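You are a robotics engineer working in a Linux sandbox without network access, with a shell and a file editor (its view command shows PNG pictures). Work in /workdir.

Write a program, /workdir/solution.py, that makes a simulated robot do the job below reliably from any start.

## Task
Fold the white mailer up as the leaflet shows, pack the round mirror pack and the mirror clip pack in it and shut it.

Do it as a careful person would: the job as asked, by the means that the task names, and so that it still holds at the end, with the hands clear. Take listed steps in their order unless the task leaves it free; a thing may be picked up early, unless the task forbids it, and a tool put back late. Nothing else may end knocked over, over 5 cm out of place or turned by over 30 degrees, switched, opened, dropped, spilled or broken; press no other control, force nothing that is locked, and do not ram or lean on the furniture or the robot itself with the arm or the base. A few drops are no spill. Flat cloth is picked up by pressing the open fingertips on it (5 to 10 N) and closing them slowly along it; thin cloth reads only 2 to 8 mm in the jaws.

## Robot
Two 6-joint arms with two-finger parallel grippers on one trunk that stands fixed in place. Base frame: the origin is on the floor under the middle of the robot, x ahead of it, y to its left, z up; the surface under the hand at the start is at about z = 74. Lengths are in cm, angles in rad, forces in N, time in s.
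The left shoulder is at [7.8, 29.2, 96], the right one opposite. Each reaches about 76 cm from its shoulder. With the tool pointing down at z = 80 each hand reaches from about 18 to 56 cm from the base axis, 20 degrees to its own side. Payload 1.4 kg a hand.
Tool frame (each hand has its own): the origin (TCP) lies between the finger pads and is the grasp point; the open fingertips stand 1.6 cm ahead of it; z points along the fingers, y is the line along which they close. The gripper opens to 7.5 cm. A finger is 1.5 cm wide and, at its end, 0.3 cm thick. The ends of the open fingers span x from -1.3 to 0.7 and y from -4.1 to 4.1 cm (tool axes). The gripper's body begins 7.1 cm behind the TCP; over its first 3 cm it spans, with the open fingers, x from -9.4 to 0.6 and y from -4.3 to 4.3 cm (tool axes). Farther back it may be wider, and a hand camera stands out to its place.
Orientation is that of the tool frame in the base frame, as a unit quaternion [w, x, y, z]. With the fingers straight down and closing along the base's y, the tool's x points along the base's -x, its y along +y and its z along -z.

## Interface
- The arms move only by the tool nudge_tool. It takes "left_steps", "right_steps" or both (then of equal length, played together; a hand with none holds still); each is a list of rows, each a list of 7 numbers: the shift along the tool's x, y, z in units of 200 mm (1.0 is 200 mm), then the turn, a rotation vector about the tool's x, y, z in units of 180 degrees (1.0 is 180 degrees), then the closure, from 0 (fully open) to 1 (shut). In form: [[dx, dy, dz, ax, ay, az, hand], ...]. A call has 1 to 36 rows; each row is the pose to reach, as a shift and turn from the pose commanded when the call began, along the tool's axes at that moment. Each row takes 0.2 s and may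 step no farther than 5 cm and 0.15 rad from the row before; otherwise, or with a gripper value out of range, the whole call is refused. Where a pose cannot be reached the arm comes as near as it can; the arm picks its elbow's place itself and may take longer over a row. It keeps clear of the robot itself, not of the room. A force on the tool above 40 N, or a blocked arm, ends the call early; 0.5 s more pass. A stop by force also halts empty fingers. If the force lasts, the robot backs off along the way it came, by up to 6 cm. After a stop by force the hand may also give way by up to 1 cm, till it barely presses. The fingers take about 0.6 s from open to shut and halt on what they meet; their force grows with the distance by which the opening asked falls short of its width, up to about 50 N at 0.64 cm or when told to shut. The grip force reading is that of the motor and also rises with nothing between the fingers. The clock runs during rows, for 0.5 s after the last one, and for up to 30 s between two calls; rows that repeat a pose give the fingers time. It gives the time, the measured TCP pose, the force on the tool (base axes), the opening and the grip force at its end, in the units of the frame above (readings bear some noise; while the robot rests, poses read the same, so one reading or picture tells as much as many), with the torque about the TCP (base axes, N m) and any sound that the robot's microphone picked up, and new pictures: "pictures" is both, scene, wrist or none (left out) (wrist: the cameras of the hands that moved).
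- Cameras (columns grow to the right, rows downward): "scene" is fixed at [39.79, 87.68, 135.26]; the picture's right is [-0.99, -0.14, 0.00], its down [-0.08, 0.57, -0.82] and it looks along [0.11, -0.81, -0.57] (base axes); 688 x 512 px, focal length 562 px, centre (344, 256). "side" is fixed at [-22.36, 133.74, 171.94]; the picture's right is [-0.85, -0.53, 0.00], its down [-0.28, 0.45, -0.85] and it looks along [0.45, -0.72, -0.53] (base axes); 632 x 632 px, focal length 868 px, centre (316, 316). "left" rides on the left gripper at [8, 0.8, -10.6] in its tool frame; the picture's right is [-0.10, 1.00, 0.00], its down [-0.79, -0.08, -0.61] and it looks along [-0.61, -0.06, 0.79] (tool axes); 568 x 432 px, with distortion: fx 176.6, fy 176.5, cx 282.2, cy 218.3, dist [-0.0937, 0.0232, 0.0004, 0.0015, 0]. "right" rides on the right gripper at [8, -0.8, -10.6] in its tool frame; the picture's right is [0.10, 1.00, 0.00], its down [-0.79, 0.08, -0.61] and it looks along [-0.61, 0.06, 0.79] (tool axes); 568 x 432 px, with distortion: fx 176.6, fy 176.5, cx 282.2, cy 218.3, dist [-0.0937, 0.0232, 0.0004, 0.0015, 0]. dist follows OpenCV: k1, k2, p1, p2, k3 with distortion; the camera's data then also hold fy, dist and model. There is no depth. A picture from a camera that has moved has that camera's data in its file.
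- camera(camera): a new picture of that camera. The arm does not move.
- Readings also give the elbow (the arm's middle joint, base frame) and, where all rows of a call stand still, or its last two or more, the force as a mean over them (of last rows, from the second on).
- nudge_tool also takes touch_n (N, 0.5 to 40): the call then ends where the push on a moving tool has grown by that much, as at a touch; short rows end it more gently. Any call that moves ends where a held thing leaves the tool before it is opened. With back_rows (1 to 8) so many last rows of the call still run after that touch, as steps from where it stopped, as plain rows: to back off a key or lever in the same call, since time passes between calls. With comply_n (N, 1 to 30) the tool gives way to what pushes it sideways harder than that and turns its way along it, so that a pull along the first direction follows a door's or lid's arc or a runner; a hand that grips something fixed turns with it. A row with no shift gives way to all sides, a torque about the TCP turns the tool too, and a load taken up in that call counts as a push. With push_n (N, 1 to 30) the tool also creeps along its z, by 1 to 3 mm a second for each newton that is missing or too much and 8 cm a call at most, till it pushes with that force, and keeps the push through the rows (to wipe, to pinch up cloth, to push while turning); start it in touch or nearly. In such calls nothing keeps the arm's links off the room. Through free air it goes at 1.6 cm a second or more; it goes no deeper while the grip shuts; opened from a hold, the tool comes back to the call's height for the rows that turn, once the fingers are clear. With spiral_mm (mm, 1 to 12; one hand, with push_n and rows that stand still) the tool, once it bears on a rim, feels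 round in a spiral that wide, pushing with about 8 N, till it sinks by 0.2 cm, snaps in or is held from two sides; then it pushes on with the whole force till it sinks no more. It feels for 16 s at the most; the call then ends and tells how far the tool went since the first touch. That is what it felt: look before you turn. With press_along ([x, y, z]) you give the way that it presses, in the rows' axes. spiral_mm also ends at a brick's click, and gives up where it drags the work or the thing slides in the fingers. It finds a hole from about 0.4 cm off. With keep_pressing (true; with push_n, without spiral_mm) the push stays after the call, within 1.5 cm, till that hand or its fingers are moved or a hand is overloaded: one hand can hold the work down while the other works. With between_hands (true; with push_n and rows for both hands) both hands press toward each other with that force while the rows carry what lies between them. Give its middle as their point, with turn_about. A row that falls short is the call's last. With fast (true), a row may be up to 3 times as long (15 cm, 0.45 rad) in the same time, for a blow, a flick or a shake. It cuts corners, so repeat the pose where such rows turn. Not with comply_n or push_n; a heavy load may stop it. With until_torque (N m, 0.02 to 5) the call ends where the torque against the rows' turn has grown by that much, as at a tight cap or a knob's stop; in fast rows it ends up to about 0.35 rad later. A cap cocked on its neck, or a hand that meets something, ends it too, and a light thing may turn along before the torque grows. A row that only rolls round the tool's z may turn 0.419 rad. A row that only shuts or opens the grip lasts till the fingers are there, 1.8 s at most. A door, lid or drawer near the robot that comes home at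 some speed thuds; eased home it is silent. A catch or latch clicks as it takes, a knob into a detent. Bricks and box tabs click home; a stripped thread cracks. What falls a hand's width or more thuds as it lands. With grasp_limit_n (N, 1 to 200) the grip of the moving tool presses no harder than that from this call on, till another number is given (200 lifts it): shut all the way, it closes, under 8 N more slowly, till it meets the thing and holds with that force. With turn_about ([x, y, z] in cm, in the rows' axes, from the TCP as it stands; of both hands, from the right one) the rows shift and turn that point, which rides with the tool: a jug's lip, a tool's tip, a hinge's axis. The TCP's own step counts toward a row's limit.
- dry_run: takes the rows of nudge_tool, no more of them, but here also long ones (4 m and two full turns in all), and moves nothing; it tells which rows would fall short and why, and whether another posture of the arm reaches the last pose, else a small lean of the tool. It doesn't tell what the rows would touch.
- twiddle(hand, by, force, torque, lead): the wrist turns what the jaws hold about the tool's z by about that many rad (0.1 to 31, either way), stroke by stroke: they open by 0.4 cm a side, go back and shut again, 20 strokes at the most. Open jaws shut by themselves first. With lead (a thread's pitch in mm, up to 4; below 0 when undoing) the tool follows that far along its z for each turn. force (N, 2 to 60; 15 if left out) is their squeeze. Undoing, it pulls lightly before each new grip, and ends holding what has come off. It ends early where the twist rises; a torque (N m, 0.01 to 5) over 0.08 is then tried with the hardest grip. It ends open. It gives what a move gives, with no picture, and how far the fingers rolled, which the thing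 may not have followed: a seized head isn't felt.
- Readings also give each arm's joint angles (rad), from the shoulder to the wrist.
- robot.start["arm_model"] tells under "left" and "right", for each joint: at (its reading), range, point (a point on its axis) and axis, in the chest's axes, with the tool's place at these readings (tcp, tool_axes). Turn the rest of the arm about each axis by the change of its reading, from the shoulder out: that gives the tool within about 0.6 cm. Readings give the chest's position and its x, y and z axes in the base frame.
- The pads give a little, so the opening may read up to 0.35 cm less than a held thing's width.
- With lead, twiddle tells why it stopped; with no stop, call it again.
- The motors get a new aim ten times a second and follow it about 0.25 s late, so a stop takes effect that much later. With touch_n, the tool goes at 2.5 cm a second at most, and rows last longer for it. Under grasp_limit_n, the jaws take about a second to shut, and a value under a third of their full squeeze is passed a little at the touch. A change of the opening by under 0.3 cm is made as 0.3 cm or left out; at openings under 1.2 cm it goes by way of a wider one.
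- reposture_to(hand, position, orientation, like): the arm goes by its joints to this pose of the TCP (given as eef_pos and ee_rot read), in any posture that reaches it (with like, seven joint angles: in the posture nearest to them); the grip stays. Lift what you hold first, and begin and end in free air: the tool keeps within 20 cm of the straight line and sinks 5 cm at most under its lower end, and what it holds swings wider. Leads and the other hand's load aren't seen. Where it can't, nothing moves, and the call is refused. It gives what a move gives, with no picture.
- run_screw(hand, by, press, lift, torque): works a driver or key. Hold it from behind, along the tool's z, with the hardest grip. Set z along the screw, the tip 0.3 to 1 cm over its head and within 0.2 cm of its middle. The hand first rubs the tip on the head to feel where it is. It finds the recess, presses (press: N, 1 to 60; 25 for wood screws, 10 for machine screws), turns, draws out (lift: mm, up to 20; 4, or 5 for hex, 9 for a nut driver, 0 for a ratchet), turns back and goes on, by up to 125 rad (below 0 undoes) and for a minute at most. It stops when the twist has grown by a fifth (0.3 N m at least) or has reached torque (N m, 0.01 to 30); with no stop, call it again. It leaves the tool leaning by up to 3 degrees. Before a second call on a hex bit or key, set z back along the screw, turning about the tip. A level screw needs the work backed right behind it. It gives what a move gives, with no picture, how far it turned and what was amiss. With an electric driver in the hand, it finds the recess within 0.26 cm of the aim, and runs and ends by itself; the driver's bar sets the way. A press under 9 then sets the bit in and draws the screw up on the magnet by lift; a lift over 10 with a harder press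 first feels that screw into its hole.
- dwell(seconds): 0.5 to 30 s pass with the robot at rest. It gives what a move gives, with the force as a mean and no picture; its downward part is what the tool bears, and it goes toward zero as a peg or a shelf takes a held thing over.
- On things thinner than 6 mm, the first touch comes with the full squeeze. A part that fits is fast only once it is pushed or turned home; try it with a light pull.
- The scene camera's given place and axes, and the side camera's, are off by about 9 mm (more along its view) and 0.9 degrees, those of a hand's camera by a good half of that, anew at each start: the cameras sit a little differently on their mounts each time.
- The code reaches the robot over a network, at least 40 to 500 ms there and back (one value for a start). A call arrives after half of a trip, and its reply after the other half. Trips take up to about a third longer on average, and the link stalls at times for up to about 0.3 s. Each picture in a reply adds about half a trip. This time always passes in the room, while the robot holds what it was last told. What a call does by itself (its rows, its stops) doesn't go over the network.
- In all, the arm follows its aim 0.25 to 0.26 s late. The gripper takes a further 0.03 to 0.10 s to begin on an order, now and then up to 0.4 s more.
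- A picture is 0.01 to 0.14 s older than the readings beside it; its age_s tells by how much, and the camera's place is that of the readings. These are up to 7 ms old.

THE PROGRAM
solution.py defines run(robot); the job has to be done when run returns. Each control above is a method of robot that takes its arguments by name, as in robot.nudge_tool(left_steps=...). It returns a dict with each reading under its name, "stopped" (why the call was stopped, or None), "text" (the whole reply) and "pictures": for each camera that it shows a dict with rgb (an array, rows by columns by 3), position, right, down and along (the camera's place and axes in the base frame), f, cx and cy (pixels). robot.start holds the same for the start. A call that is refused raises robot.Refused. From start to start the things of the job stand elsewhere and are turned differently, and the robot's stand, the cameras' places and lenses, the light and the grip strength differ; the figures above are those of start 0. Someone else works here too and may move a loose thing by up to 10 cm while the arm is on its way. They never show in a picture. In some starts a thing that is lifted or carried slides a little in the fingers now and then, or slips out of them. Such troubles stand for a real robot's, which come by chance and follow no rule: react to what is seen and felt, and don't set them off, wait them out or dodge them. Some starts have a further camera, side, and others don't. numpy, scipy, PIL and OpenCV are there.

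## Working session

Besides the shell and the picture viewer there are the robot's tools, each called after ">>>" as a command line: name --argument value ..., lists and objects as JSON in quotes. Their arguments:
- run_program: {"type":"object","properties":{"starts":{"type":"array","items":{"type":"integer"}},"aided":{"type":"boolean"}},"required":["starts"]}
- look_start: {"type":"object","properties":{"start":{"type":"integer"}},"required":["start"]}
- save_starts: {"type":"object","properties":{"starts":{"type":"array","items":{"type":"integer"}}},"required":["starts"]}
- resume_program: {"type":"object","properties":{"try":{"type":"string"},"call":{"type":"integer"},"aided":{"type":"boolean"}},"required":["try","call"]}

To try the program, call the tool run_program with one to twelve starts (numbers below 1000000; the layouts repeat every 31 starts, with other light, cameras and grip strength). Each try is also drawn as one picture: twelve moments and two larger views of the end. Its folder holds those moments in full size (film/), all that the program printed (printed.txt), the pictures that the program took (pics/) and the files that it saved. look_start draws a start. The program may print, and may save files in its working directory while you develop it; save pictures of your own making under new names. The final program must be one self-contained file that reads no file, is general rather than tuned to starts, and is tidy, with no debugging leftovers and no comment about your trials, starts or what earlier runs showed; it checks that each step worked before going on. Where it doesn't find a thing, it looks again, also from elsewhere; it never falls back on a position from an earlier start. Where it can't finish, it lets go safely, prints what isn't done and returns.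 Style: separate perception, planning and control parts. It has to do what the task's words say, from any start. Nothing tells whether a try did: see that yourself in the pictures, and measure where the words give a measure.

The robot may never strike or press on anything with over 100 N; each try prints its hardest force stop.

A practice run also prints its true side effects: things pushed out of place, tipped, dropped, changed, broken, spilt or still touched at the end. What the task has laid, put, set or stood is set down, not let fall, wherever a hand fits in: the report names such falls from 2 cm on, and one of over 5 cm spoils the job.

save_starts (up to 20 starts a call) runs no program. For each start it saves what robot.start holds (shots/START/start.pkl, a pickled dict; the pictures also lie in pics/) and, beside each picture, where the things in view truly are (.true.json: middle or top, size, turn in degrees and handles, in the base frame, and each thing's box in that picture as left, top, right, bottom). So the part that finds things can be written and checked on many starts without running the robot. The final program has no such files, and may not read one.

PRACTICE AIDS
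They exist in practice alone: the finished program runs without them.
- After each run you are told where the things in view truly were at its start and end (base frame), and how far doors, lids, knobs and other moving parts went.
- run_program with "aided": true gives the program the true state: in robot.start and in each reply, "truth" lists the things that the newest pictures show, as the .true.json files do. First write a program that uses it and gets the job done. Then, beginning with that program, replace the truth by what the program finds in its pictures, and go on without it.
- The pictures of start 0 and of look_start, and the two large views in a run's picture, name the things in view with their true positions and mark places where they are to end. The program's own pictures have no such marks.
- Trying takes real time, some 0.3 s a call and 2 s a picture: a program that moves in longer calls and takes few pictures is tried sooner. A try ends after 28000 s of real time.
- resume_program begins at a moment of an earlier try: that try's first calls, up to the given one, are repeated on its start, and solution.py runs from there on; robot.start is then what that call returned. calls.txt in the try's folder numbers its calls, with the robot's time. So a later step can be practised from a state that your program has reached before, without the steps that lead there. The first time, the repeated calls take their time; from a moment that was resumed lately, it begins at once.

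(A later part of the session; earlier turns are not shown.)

```bash
cd /workdir && ls && wc -l *.py
```

```text
__pycache__
ctl.py
dev.py
fk.py
geo.py
ident.py
lg.sh
mont.py
ops.py
pics
runs
shots
solution.py
start0
t.py
v
vis.py
  188 ctl.py
  145 dev.py
   10 fk.py
  100 geo.py
   36 ident.py
   15 mont.py
   87 ops.py
   13 solution.py
    9 t.py
   52 vis.py
  655 total
```

```bash
cd /workdir && cat dev.py ctl.py
```

```text
import numpy as np, pickle, os, json
from scipy.spatial.transform import Rotation as Rot
from PIL import Image
np.set_printoptions(precision=2, suppress=True, linewidth=200)
def Rq(q): return Rot.from_quat([q[1],q[2],q[3],q[0]]).as_matrix()
def qR(R):
    x,y,z,w=Rot.from_matrix(R).as_quat(); return [float(w),float(x),float(y),float(z)]
def rv(v): return Rot.from_rotvec(v).as_matrix()
def Rx(d): return rv([np.radians(d),0,0])
def Ry(d): return rv([0,np.radians(d),0])
def Rz(d): return rv([0,0,np.radians(d)])
def T(R=np.eye(3),p=(0,0,0)):
    M=np.eye(4); M[:3,:3]=R; M[:3,3]=p; return M
def inv(M): return T(M[:3,:3].T,-M[:3,:3].T@M[:3,3])
def ap(M,p): return np.asarray(p,float)@M[:3,:3].T+M[:3,3]
def log(R): return Rot.from_matrix(R).as_rotvec()
DOWN=np.diag([-1.,1,-1])
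TIP=np.array([-0.3,0,1.6])
def at(p,R,pt=TIP): return T(R,np.asarray(p,float)-R@np.asarray(pt,float))
def lerp(A,B,s,pt=TIP):
    R=A[:3,:3]@rv(s*log(A[:3,:3].T@B[:3,:3]))
    return at((1-s)*ap(A,pt)+s*ap(B,pt),R,pt)
class Kin:
    def __init__(s,m,chest):
        k=[0,1,3,4,5,6]
        s.q0=np.array(m['at'])[k]; s.rng=np.array(m['range'])[k]; s.pt=np.array(m['point'])[k]+chest
        s.ax=np.array(m['axis'])[k]; s.ax/=np.linalg.norm(s.ax,axis=1)[:,None]
        s.M=T(Rot.from_matrix(np.array(m['tool_axes']).T).as_matrix(),np.array(m['tcp'])+chest)
    def fk(s,q,full=False):
        G=np.eye(4); P=[];A=[]
        for i in range(6):
            P.append(ap(G,s.pt[i])); A.append(G[:3,:3]@s.ax[i])
            R=rv(s.ax[i]*(q[i]-s.q0[i])); G=G@T(R,s.pt[i]-R@s.pt[i])
        M=G@s.M
        return (M,np.array(P),np.array(A)) if full else M
    def jac(s,q):
        M,P,A=s.fk(q,True); return M,np.vstack([np.cross(A,M[:3,3]-P).T,A.T])
    def ik(s,M,q=None,n=40):
        q=np.array(s.q0 if q is None else q,float); W=np.array([1,1,1,20,20,20.])
        for _ in range(n):
            C,J=s.jac(q); e=np.r_[M[:3,3]-C[:3,3],log(M[:3,:3]@C[:3,:3].T)]*W
            if np.abs(e).max()<.005: break
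            J=J*W[:,None]; d=np.linalg.solve(J.T@J+.5*np.eye(6),J.T@e); d*=min(1,.4/np.abs(d).max())
            q=np.clip(q+d,s.rng[:,0],s.rng[:,1])
        return q,float(np.linalg.norm(e))
H=('left','right')
class Bot:
    def __init__(s,robot,state=None):
        s.r=robot; s.last=robot.start; s.f=open('log.txt','w'); s.n=0; s.hist=[]; s.dry=False
        if state is None:
            s.kin={h:Kin(robot.start['arm_model'][h],np.array(robot.start['chest position'])) for h in H}
            s.cmd={h:s.meas(h) for h in H}; s.grip={h:0. for h in H}; s.mem={}
        else:
            s.kin,s.cmd,s.grip,s.mem,s.n=pickle.load(open(state,'rb'))
    def log(s,*a): print(*a,file=s.f,flush=True)
    def mark(s,name):
        pickle.dump((s.kin,s.cmd,s.grip,s.mem,s.n),open(f'{name}.pkl','wb')); s.log('MARK',name,'call',s.n)
    def meas(s,h): return T(Rq(s.last[h+'_ee_rot']),s.last[h+'_eef_pos'])
    def q(s,h): return np.array(s.last[h+'_joint angles'])[[0,1,3,4,5,6]]
    def force(s,h): return np.array(s.last.get(h+'_mean force',s.last[h+'_wrist_force']))
    def call(s,name,**k):
        r=getattr(s.r,name)(**k); s.n+=1
        if 'left_eef_pos' in r:
            s.last=r
        if r['stopped']: s.log('  STOP',s.n,r['stopped'][:150])
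        for l in r['text'].split('\n'):
            if 'sound' in l or 'heard' in l or 'short' in l or 'click' in l: s.log('  TEXT',s.n,l[:200])
        return r
    def go(s,left=None,right=None,step=2.5,turn=.12,hold=0,**kw):
        """each hand: a list of poses or (pose, grip)"""
        way={}
        for h,w in zip(H,(left,right)):
            if w is None: continue
            if not isinstance(w,list): w=[w]
            g=s.grip[h]; o=[(s.cmd[h],g)]
            for x in w:
                if isinstance(x,tuple): g=x[1]; x=x[0]
                o.append((o[-1][0] if x is None else x,g))
            way[h]=o
        n=max(len(w) for w in way.values())
        for w in way.values(): w+= [w[-1]]*(n-len(w))
        rows={h:[] for h in way}
        for i in range(1,n):
            m=1
            for w in way.values():
                A,B=w[i-1][0],w[i][0]
                m=max(m,np.linalg.norm(A[:3,3]-B[:3,3])/step,np.linalg.norm(log(A[:3,:3].T@B[:3,:3]))/turn)
            m=int(np.ceil(m-1e-6))
            for h,w in way.items():
                for j in range(1,m+1): rows[h].append((lerp(w[i-1][0],w[i][0],j/m),w[i-1][1]+(w[i][1]-w[i-1][1])*j/m))
        for h in rows:
            q=s.q(h)
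            for M,g in rows[h]:
                q,e=s.kin[h].ik(M,q)
                if e>.1: s.log('UNREACHABLE',h,ap(M,TIP),q,e); raise RuntimeError('unreachable')
        for h in rows: rows[h]+=[rows[h][-1]]*hold
        N=len(next(iter(rows.values()))); pics=kw.pop('pictures',None)
        for a in range(0,N,36):
            k=dict(kw)
            for h in rows:
                I=inv(s.cmd[h]); k[h+'_steps']=[[*map(float,(I@M)[:3,3]/20),*map(float,log((I@M)[:3,:3])/np.pi),float(np.clip(g,0,1))] for M,g in rows[h][a:a+36]]
            if s.dry:
                d=s.call('dry_run',**{x:k[x] for x in k if x.endswith('_steps')})
                if 'fall short' in d['text']: raise RuntimeError('short')
            if pics and a+36>=N: k['pictures']=pics
            r=s.call('nudge_tool',**k)
            if r['stopped'] and 'stopped in row' in r['stopped']:
                i=int(r['stopped'].split('stopped in row')[1].split()[0].strip(':,'))-1+a
                for h in rows:
                    A=rows[h][i-1][0] if i>a else s.cmd[h]; B=rows[h][i][0]; d=B[:3,3]-A[:3,3]
                    u=(s.meas(h)[:3,3]-A[:3,3])@d/max(d@d,1e-9)
                    s.cmd[h]=lerp(A,B,u); s.grip[h]=rows[h][i][1]
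                break
            for h in rows: s.cmd[h],s.grip[h]=rows[h][min(a+35,N-1)]
        s.hist.append((s.n,{h:(s.cmd[h].copy(),s.meas(h),s.q(h),s.force(h),np.array(s.last[h+'_ft_torque'])) for h in H}))
        return r
    def settle(s,h,M,n=3,tol=.08,gain=1.):
        for _ in range(n):
            e=ap(M,TIP)-ap(s.meas(h),TIP)
            if np.linalg.norm(e)<tol: break
            s.go(**{h:T(p=gain*e)@s.cmd[h]})
    def snap(s,cam,name=None):
        r=s.call('camera',camera=cam); p=r['pictures'][cam]
        if name:
            Image.fromarray(p['rgb']).save(name+'.png')
            pickle.dump(dict(pic=p,truth=r.get('truth'),meas={h:s.meas(h) for h in H},q={h:s.q(h) for h in H},cmd=dict(s.cmd),open={h:s.last[h+'_opening'] for h in H}),open(name+'.pkl','wb'))
        return r
    def truth(s,cams=('side','scene')):
        t=s.mem.setdefault('truth',{}); new={}
        for c in cams:
            for x in s.call('camera',camera=c)['truth']: new[x['name'].replace('white mailer ','')]=x
        t.update(new); return new
    def angles(s,tag='',cams=('side',)):
        t=s.truth(cams); m=t.get('white mailer',{})
        s.log(tag,s.n,m.get('centre'),m.get('yaw'),m.get('tilt'),{''.join(w[0] for w in k.split()):round(v['now']) for k,v in sorted(t.items()) if 'now' in v and abs(v['now'])>.9})
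        return t
    def state(s,h,B=np.eye(4),tag=''):
        I=inv(B); s.log(tag,s.n,h,'cmd',ap(I@s.cmd[h],TIP),'meas',ap(I@s.meas(h),TIP),'rot',np.degrees(I[:3,:3]@log(s.meas(h)[:3,:3]@s.cmd[h][:3,:3].T)).round(1),'F',(I[:3,:3]@s.force(h)).round(1),'open',s.last[h+'_opening'])
def boxframe(truth):
    t={x['name']:x for x in truth}; m=t['white mailer']
    return T(Rz(m['yaw']+90),[m['centre'][0],m['centre'][1],74.])

def ori(yaw=0,az=0,tilt=0):
    """tool turned by yaw about the vertical, then the fingers swung by tilt toward the azimuth az"""
    return Rz(az)@Ry(-tilt)@Rz(-az)@Rz(yaw)@DOWN
from vis import *
def rod(a,t):
    K=np.array([[0,-a[2],a[1]],[a[2],0,-a[0]],[-a[1],a[0],0]]); return np.eye(3)+np.sin(t)*K+(1-np.cos(t))*K@K
def rv(v):
    t=np.sqrt(v[0]**2+v[1]**2+v[2]**2); return rod(np.asarray(v)/t,t) if t>1e-12 else np.eye(3)
def log(R): return cv2.Rodrigues(np.ascontiguousarray(R))[0].ravel()
def X6(x): return T(rv(x[:3]),x[3:6])
def cross(a,b): return np.stack([a[...,1]*b[...,2]-a[...,2]*b[...,1],a[...,2]*b[...,0]-a[...,0]*b[...,2],a[...,0]*b[...,1]-a[...,1]*b[...,0]],-1)
KP=np.array([80,80,80,10,10,10.])
SIG=np.r_[[.03]*6,[.008]*3,[.4]*3,[.002,.004,.004,.15,.15,.15],.002,.002,.008,.003]
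class Arm:
    def __init__(s,m,chest):
        k=[0,1,3,4,5,6]
        s.q0=np.array(m['at'])[k]; s.rng=np.array(m['range'])[k]; s.pt=np.array(m['point'])[k]+chest
        s.ax=np.array(m['axis'])[k]; s.ax/=np.linalg.norm(s.ax,axis=1)[:,None]
        s.M=T(Rot.from_matrix(np.array(m['tool_axes']).T).as_matrix(),np.array(m['tcp'])+chest)
        s.x=np.zeros(22); s.mount=None
    def chain(s,q):
        R=np.eye(3); p=np.zeros(3); P=np.empty((6,3)); A=np.empty((6,3))
        for i in range(6):
            P[i]=R@s.pt[i]+p; A[i]=R@s.ax[i]; R=R@rod(s.ax[i],q[i]-s.q0[i]); p=P[i]-R@s.pt[i]
        return T(R,p)@s.M,P,A
    def grav(s,q):
        M,P,A=s.chain(q); C=np.array([(P[2]+P[1])/2,(P[2]+P[3])/2,P[4],ap(M,[-4.4,0,-11])]); m=np.array([1.2,1.2,.8,1.])
        return np.array([(m[f:]*.0981)@(cross(C[f:]-P[j],np.array([0,0,-1.]))@A[j]) for j,f in ((1,0),(2,1),(3,2),(4,3))])
    def true(s,q,x=None,full=False,g=None):
        x=s.x if x is None else x; d=x[:6].copy(); d[1:5]+=x[18:22]*(s.grav(q) if g is None else g)
        M,P,A=s.chain(q+d); M=X6(x[12:18])@M
        return (M,P,A) if full else M
    def cam(s,q,x=None,g=None):
        x=s.x if x is None else x; return s.true(q,x,g=g)@s.mount@X6(x[6:12])
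    def ik(s,G,q,true=True,n=30):
        q=np.array(q,float); W=np.array([1,1,1,20,20,20.])
        for _ in range(n):
            M,P,A=s.true(q,full=True) if true else s.chain(q); e=np.r_[G[:3,3]-M[:3,3],log(G[:3,:3]@M[:3,:3].T)]*W
            if np.abs(e).max()<.004: break
            J=np.vstack([cross(A,M[:3,3]-P).T,A.T])*W[:,None]; d=np.linalg.solve(J.T@J+.5*np.eye(6),J.T@e); d*=min(1,.4/np.abs(d).max())
            q=np.clip(q+d,s.rng[:,0]+.04*true,s.rng[:,1]-.04*true)
        return q,float(np.linalg.norm(e))
    def lag(s,q):
        M,P,A=s.chain(q); r=np.linalg.norm((P[3]-P[1])[:2])/100; r2=np.linalg.norm((P[3]-P[2])[:2])/100
        return np.array([.006,.008+.04*r,.003+.06*r2,.012,.012,.011])
    def give(s,q,F,pt=TIP):
        M,P,A=s.chain(q); return (cross(A,ap(M,pt)-P)@F[:3]/100+(A@F[3:] if len(F)>3 else 0))/KP
class Bot2(Bot):
    def __init__(s,robot,state=None):
        s.r=robot; s.last=robot.start; s.f=open('log.txt','w'); s.n=0; s.hist=[]; s.dry=True
        if state is None:
            s.kin={h:Arm(robot.start['arm_model'][h],np.array(robot.start['chest position'])) for h in H}
            s.cmd={h:s.meas(h) for h in H}; s.grip={h:0. for h in H}; s.mem={'goal':{h:s.meas(h) for h in H},'F':{h:np.zeros(3) for h in H}}
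            for h in H: s.kin[h].mount=inv(s.meas(h))@campose(robot.start['pictures'][h])
        else:
            s.kin,s.cmd,s.grip,s.mem,s.n=pickle.load(open(state,'rb'))
        s.B=s.mem.get('B',np.eye(4)); global LAST; LAST=s
    def mark(s,name): s.mem['B']=s.B; Bot.mark(s,name)
    def q(s,h): return s.kin[h].ik(s.meas(h),Bot.q(s,h),true=False)[0]
    def pose(s,h): return s.kin[h].true(s.q(h))
    def tip(s,h,pt=TIP): return ap(inv(s.B)@s.pose(h),pt)
    def go(s,left=None,right=None,step=3,turn=.1,hold=1,fresh=False,**kw):
        """waypoints: dict(p=,R=,g=,F=,pt=) in the box frame"""
        way={}
        for h,w in zip(H,(left,right)):
            if w is None: continue
            o=[(s.pose(h) if fresh else s.mem['goal'][h],s.grip[h],np.r_[s.mem['F'][h],0,0,0][:6],step,0)]
            for x in (w if isinstance(w,list) else [w]):
                M,g,F,_,_=o[-1]; L=inv(s.B)@M; pt=x.get('pt',TIP)
                o.append((s.B@at(x.get('p',ap(L,pt))+np.array(x.get('d',[0,0,0.])),x.get('R',L[:3,:3]),pt),x.get('g',g),np.r_[s.B[:3,:3]@x.get('F',np.zeros(3)),s.B[:3,:3]@x.get('M',np.zeros(3))],x.get('v',step),x.get('n',0)))
            way[h]=o
        n=max(len(w) for w in way.values())
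        for w in way.values(): w+=[w[-1]]*(n-len(w))
        pts={h:[] for h in way}
        for i in range(1,n):
            m=1
            for w in way.values():
                A,B=w[i-1][0],w[i][0]
                v=w[i][3]; m=max(m,w[i][4],np.linalg.norm(A[:3,3]-B[:3,3])/v,np.linalg.norm(log(A[:3,:3].T@B[:3,:3]))/min(turn,.08*v),np.linalg.norm(w[i][2]-w[i-1][2])/(3*v))
            m=int(np.ceil(m-1e-6))
            for h,w in way.items():
                for j in range(1,m+1): u=j/m; pts[h].append((lerp(w[i-1][0],w[i][0],u),w[i-1][1]+(w[i][1]-w[i-1][1])*u,w[i-1][2]+(w[i][2]-w[i-1][2])*u,2/m if w[i][4] else 2))
        rows={}
        for h in pts:
            K=s.kin[h]; q=s.q(h); ql=K.ik(way[h][0][0],q)[0]; gl=K.give(ql,way[h][0][2]); d=s.mem.setdefault('dir',{}).get(h,np.zeros(6)); rows[h]=[]
            for M,g,F,ease in pts[h]:
                q,e=K.ik(M,ql)
                if e>.1: s.log('UNREACHABLE',h,ap(inv(s.B)@M,TIP),q,e); raise RuntimeError('unreachable')
                gv=K.give(q,F); dq=q-ql+.1*(gv-gl); d=d+np.clip(np.where(np.abs(dq)>.0003*ease,np.sign(dq),d)-d,-ease,ease); ql=q; gl=gv
                rows[h].append((K.chain(np.clip(q+d*K.lag(q)+gv,K.rng[:,0]+.01,K.rng[:,1]-.01))[0],g))
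            s.mem['dir'][h]=d; s.mem.setdefault('fq',{})[h]=q
        out={h:[] for h in rows}
        for i in range(len(next(iter(rows.values())))):
            pv={h:rows[h][i-1][0] if i else s.cmd[h] for h in rows}
            m=int(np.ceil(max(max(np.linalg.norm(pv[h][:3,3]-rows[h][i][0][:3,3])/4.9,np.linalg.norm(log(pv[h][:3,:3].T@rows[h][i][0][:3,:3]))/.145,.1) for h in rows)))
            for h in rows: out[h]+=[(lerp(pv[h],rows[h][i][0],j/m,np.zeros(3)),rows[h][i][1]) for j in range(1,m+1)]
        for h in out: out[h]+=[out[h][-1]]*hold
        N=len(next(iter(out.values())))
        for a in range(0,N,36):
            k={}
            for h in out:
                I=inv(s.cmd[h]); k[h+'_steps']=[[*map(float,(I@M)[:3,3]/20),*map(float,log((I@M)[:3,:3])/np.pi),float(np.clip(g,0,1))] for M,g in out[h][a:a+36]]
            if s.dry and 'fall short' in s.call('dry_run',**k)['text']: raise RuntimeError('short')
            r=s.call('nudge_tool',**k,**kw)
            for h in out: s.cmd[h],s.grip[h]=out[h][min(a+35,N-1)]
            if r['stopped']:
                for h in out: s.cmd[h]=s.meas(h); s.mem['goal'][h]=s.pose(h); s.mem['F'][h]=np.zeros(3)
                raise RuntimeError('stopped')
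        for h in out: s.mem['goal'][h]=pts[h][-1][0]; s.mem['F'][h]=pts[h][-1][2]
        return r
    def state(s,h,tag=''):
        I=inv(s.B); G=s.mem['goal'][h]; M=s.pose(h)
        s.log(tag,s.n,h[0],'goal',ap(I@G,TIP),'err',ap(I@M,TIP)-ap(I@G,TIP),'rot',np.degrees(I[:3,:3]@log(M[:3,:3]@G[:3,:3].T)).round(1),'load',s.load(h).round(2),'open',s.last[h+'_opening'])
    def load(s,h):
        K=s.kin[h]; q=s.q(h); t=(K.ik(s.cmd[h],q,true=False)[0]-q-s.mem['dir'][h]*K.lag(q))*KP; M,P,A=K.chain(q)
        J=np.c_[cross(A,ap(M,TIP)-P)/100,A]; w=np.linalg.lstsq(np.r_[J/np.array([.2,.6,.5,.05,.05,.05])[:,None],np.diag([.1,.1,.1,2,2,2])],np.r_[t/np.array([.2,.6,.5,.05,.05,.05]),np.zeros(6)],rcond=None)[0]
        return np.r_[s.B[:3,:3].T@w[:3],s.B[:3,:3].T@w[3:]]
    def calibrate(s,B):
        mask=np.zeros((432,568),np.uint8); mask[185:,150:420]=1; s.B=B; D=[]
        for h,sg in (('left',1),('right',-1)):
            o='right' if h=='left' else 'left'; s.B=T(p=[0,0,74])
            s.go(**{o:dict(p=[28,-sg*36,16],R=DOWN)}); s.B=B
            for p,yaw,az,tilt in [([0,8,13],0,0,0),([0,8,12],-70,-60,15),([3,0,7],-45,-45,30),([-4,2,7],30,-60,15),([5,14,7],50,0,20),([-2,16,7],-30,0,0),([-6,12,9],-90,-90,25),([8,6,9],0,-20,25)]:
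                try: s.go(**{h:dict(p=np.array(p)*[1,sg,1],R=ori(sg*yaw,sg*az,tilt))})
                except RuntimeError: continue
                s.state(h); pic=s.call('camera',camera=h)['pictures'][h]; q=s.q(h)
                CB,ok,res,sc=fit_flat(pic,inv(s.kin[h].cam(q))@B,ranges=(25,14,8,4,3,3),mask=mask)
                if (np.abs(res)<1).sum()>70: D.append((h,q,inv(CB),s.kin[h].grav(q)))
        def res(x):
            o=[]; Bx=B@T(Rz(x[46]),[x[44],x[45],0])
            for h,q,BC,g in D:
                E=inv(s.kin[h].cam(q,x[:22] if h=='left' else x[22:44],g))@Bx@BC; o.append(np.r_[E[:3,3]/.08,log(E[:3,:3])/.005])
            return np.r_[np.ravel(o),x[:44]/np.r_[SIG,SIG],x[44:]/[.05,.05,.3]]
        f=least_squares(res,np.zeros(47),loss='soft_l1',x_scale=np.r_[SIG,SIG,1,1,1]); s.kin['left'].x=f.x[:22]; s.kin['right'].x=f.x[22:44]
        s.B=B@T(Rz(f.x[46]),[f.x[44],f.x[45],0]); s.log('calib',len(D),np.abs(f.fun[:6*len(D)]).mean(),f.x[44:],f.x[6:12],f.x[28:34])
        for h in H: s.mem['goal'][h]=s.pose(h)
W=dict
def reframe(b,Bn,hands=H):
    b.B=Bn
def drag(b,Bn,pl=(0,8),pr=(0,-8),F=5):
    b.go(left=W(p=[*pl,8],R=ori(-30,-45,10),g=1),right=W(p=[*pr,8],R=ori(30,45,10),g=1))
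    b.go(left=W(p=[*pl,1]),right=W(p=[*pr,1]))
    b.go(left=W(p=[*pl,.3],F=[0,0,-F]),right=W(p=[*pr,.3],F=[0,0,-F]),step=.7)
    D=inv(b.B)@Bn
    b.go(left=W(p=ap(D,[*pl,.3]),R=D[:3,:3]@ori(-30,-45,10),F=[0,0,-F]),right=W(p=ap(D,[*pr,.3]),R=D[:3,:3]@ori(30,45,10),F=[0,0,-F]),step=.7); b.state('left'); b.state('right')
    b.go(left=W(d=[0,0,2]),right=W(d=[0,0,2]),step=1)
    b.B=Bn; b.go(left=W(p=[0,9,10]),right=W(p=[0,-9,10])); locate(b)
def locate(b):
    mask=np.zeros((432,568),np.uint8); mask[185:,150:420]=1; o=[]
    for h in H:
        pic=b.call('camera',camera=h)['pictures'][h]; C=b.kin[h].cam(b.q(h))
        CB,ok,res,sc=fit_flat(pic,inv(C)@b.B,ranges=(30,14,8,4,3,3),mask=mask); D=inv(b.B)@C@CB; o.append([D[0,3],D[1,3],np.degrees(np.arctan2(D[1,0],D[0,0]))])
    b.log('locate',np.array(o).ravel()); x,y,a=np.mean(o,0); b.B=b.B@T(Rz(a),[x,y,0]); b.log(' B',b.B[:2,3],np.degrees(np.arctan2(b.B[1,0],b.B[0,0])))
PIV={'left outer wall':(0,10.83),'right outer wall':(0,-10.83),'front wall':(-6.65,0),'back wall':(6.65,0)}
def tframe(b,cams=('side','scene'),tag=None,quiet=False):
    """true box frame and angles"""
    t=b.truth(cams); m=t.get('white mailer')
    if m is None: t.update(b.truth(('left','right'))); m=t['white mailer']
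    A=[(0,0)]; P=[m['centre'][:2]]
    for k,v in PIV.items():
        if k in t: A.append(v); P.append(t[k]['pivot'][:2])
    a=np.radians(m['yaw']+90); A=np.array(A); P=np.array(P)
    if len(A)>2:
        a0=A-A.mean(0); p0=P-P.mean(0); a=np.arctan2((a0[:,0]*p0[:,1]-a0[:,1]*p0[:,0]).sum(),(a0*p0).sum())
    R=Rz(np.degrees(a)); c=P.mean(0)-R[:2,:2]@A.mean(0)
    b.ang={''.join(w[0] for w in k.split()):v['now'] for k,v in sorted(t.items()) if 'now' in v}
    if not quiet: b.log(tag or 'T',b.n,c.round(1),round(np.degrees(a),1),*(('tilt',m['tilt'],m['centre'][2]) if m['tilt'] else ()),' '.join(f'{k}={v:.0f}' for k,v in b.ang.items() if abs(v)>1.5))
    return T(R,[*c,74])
class Fake:
    """kinematics only: catches unreachable rows and python errors"""
    class Refused(Exception): pass
    def __init__(s,ang={}): s.ang=ang; s.start=Fake.st
def _fake_call(s,name,**k):
    s.n+=1; return dict(text='',stopped=None)
def fake(fn,ang={}):
    import collections; Fake.st=collections.defaultdict(lambda:7.)
    import builtins,sys
    Bot2.call=_fake_call; Bot2.meas=lambda s,h:s.cmd[h]; Bot2.force=lambda s,h:np.zeros(3); Bot2.snap=lambda *a,**k:None; Bot2.mark=lambda *a:None; Bot2.state=lambda *a,**k:None
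    def q(s,h):
        Q=s.mem.setdefault('fq',{}); K=s.kin[h]; q0=Q.get(h,K.q0); Q[h]=K.ik(s.cmd[h],q0,true=False,n=60)[0]; return Q[h]
    Bot2.q=q; Bot2.log=lambda s,*a: print(*a) if a and a[0] in('UNREACHABLE','LOW') else None
    global FAKE; FAKE=ang; os.chdir("/workdir/v")
    try: fn(Fake()); print("fake ok")
    except RuntimeError:
        import traceback; print([(f.lineno,f.name) for f in traceback.extract_tb(sys.exc_info()[2])[1:]])
FAKE=None
_tf=tframe
def tframe(b,*a,**k):
    if FAKE is not None:
        import collections; b.ang=collections.defaultdict(float,FAKE); return b.B
    return _tf(b,*a,**k)
```

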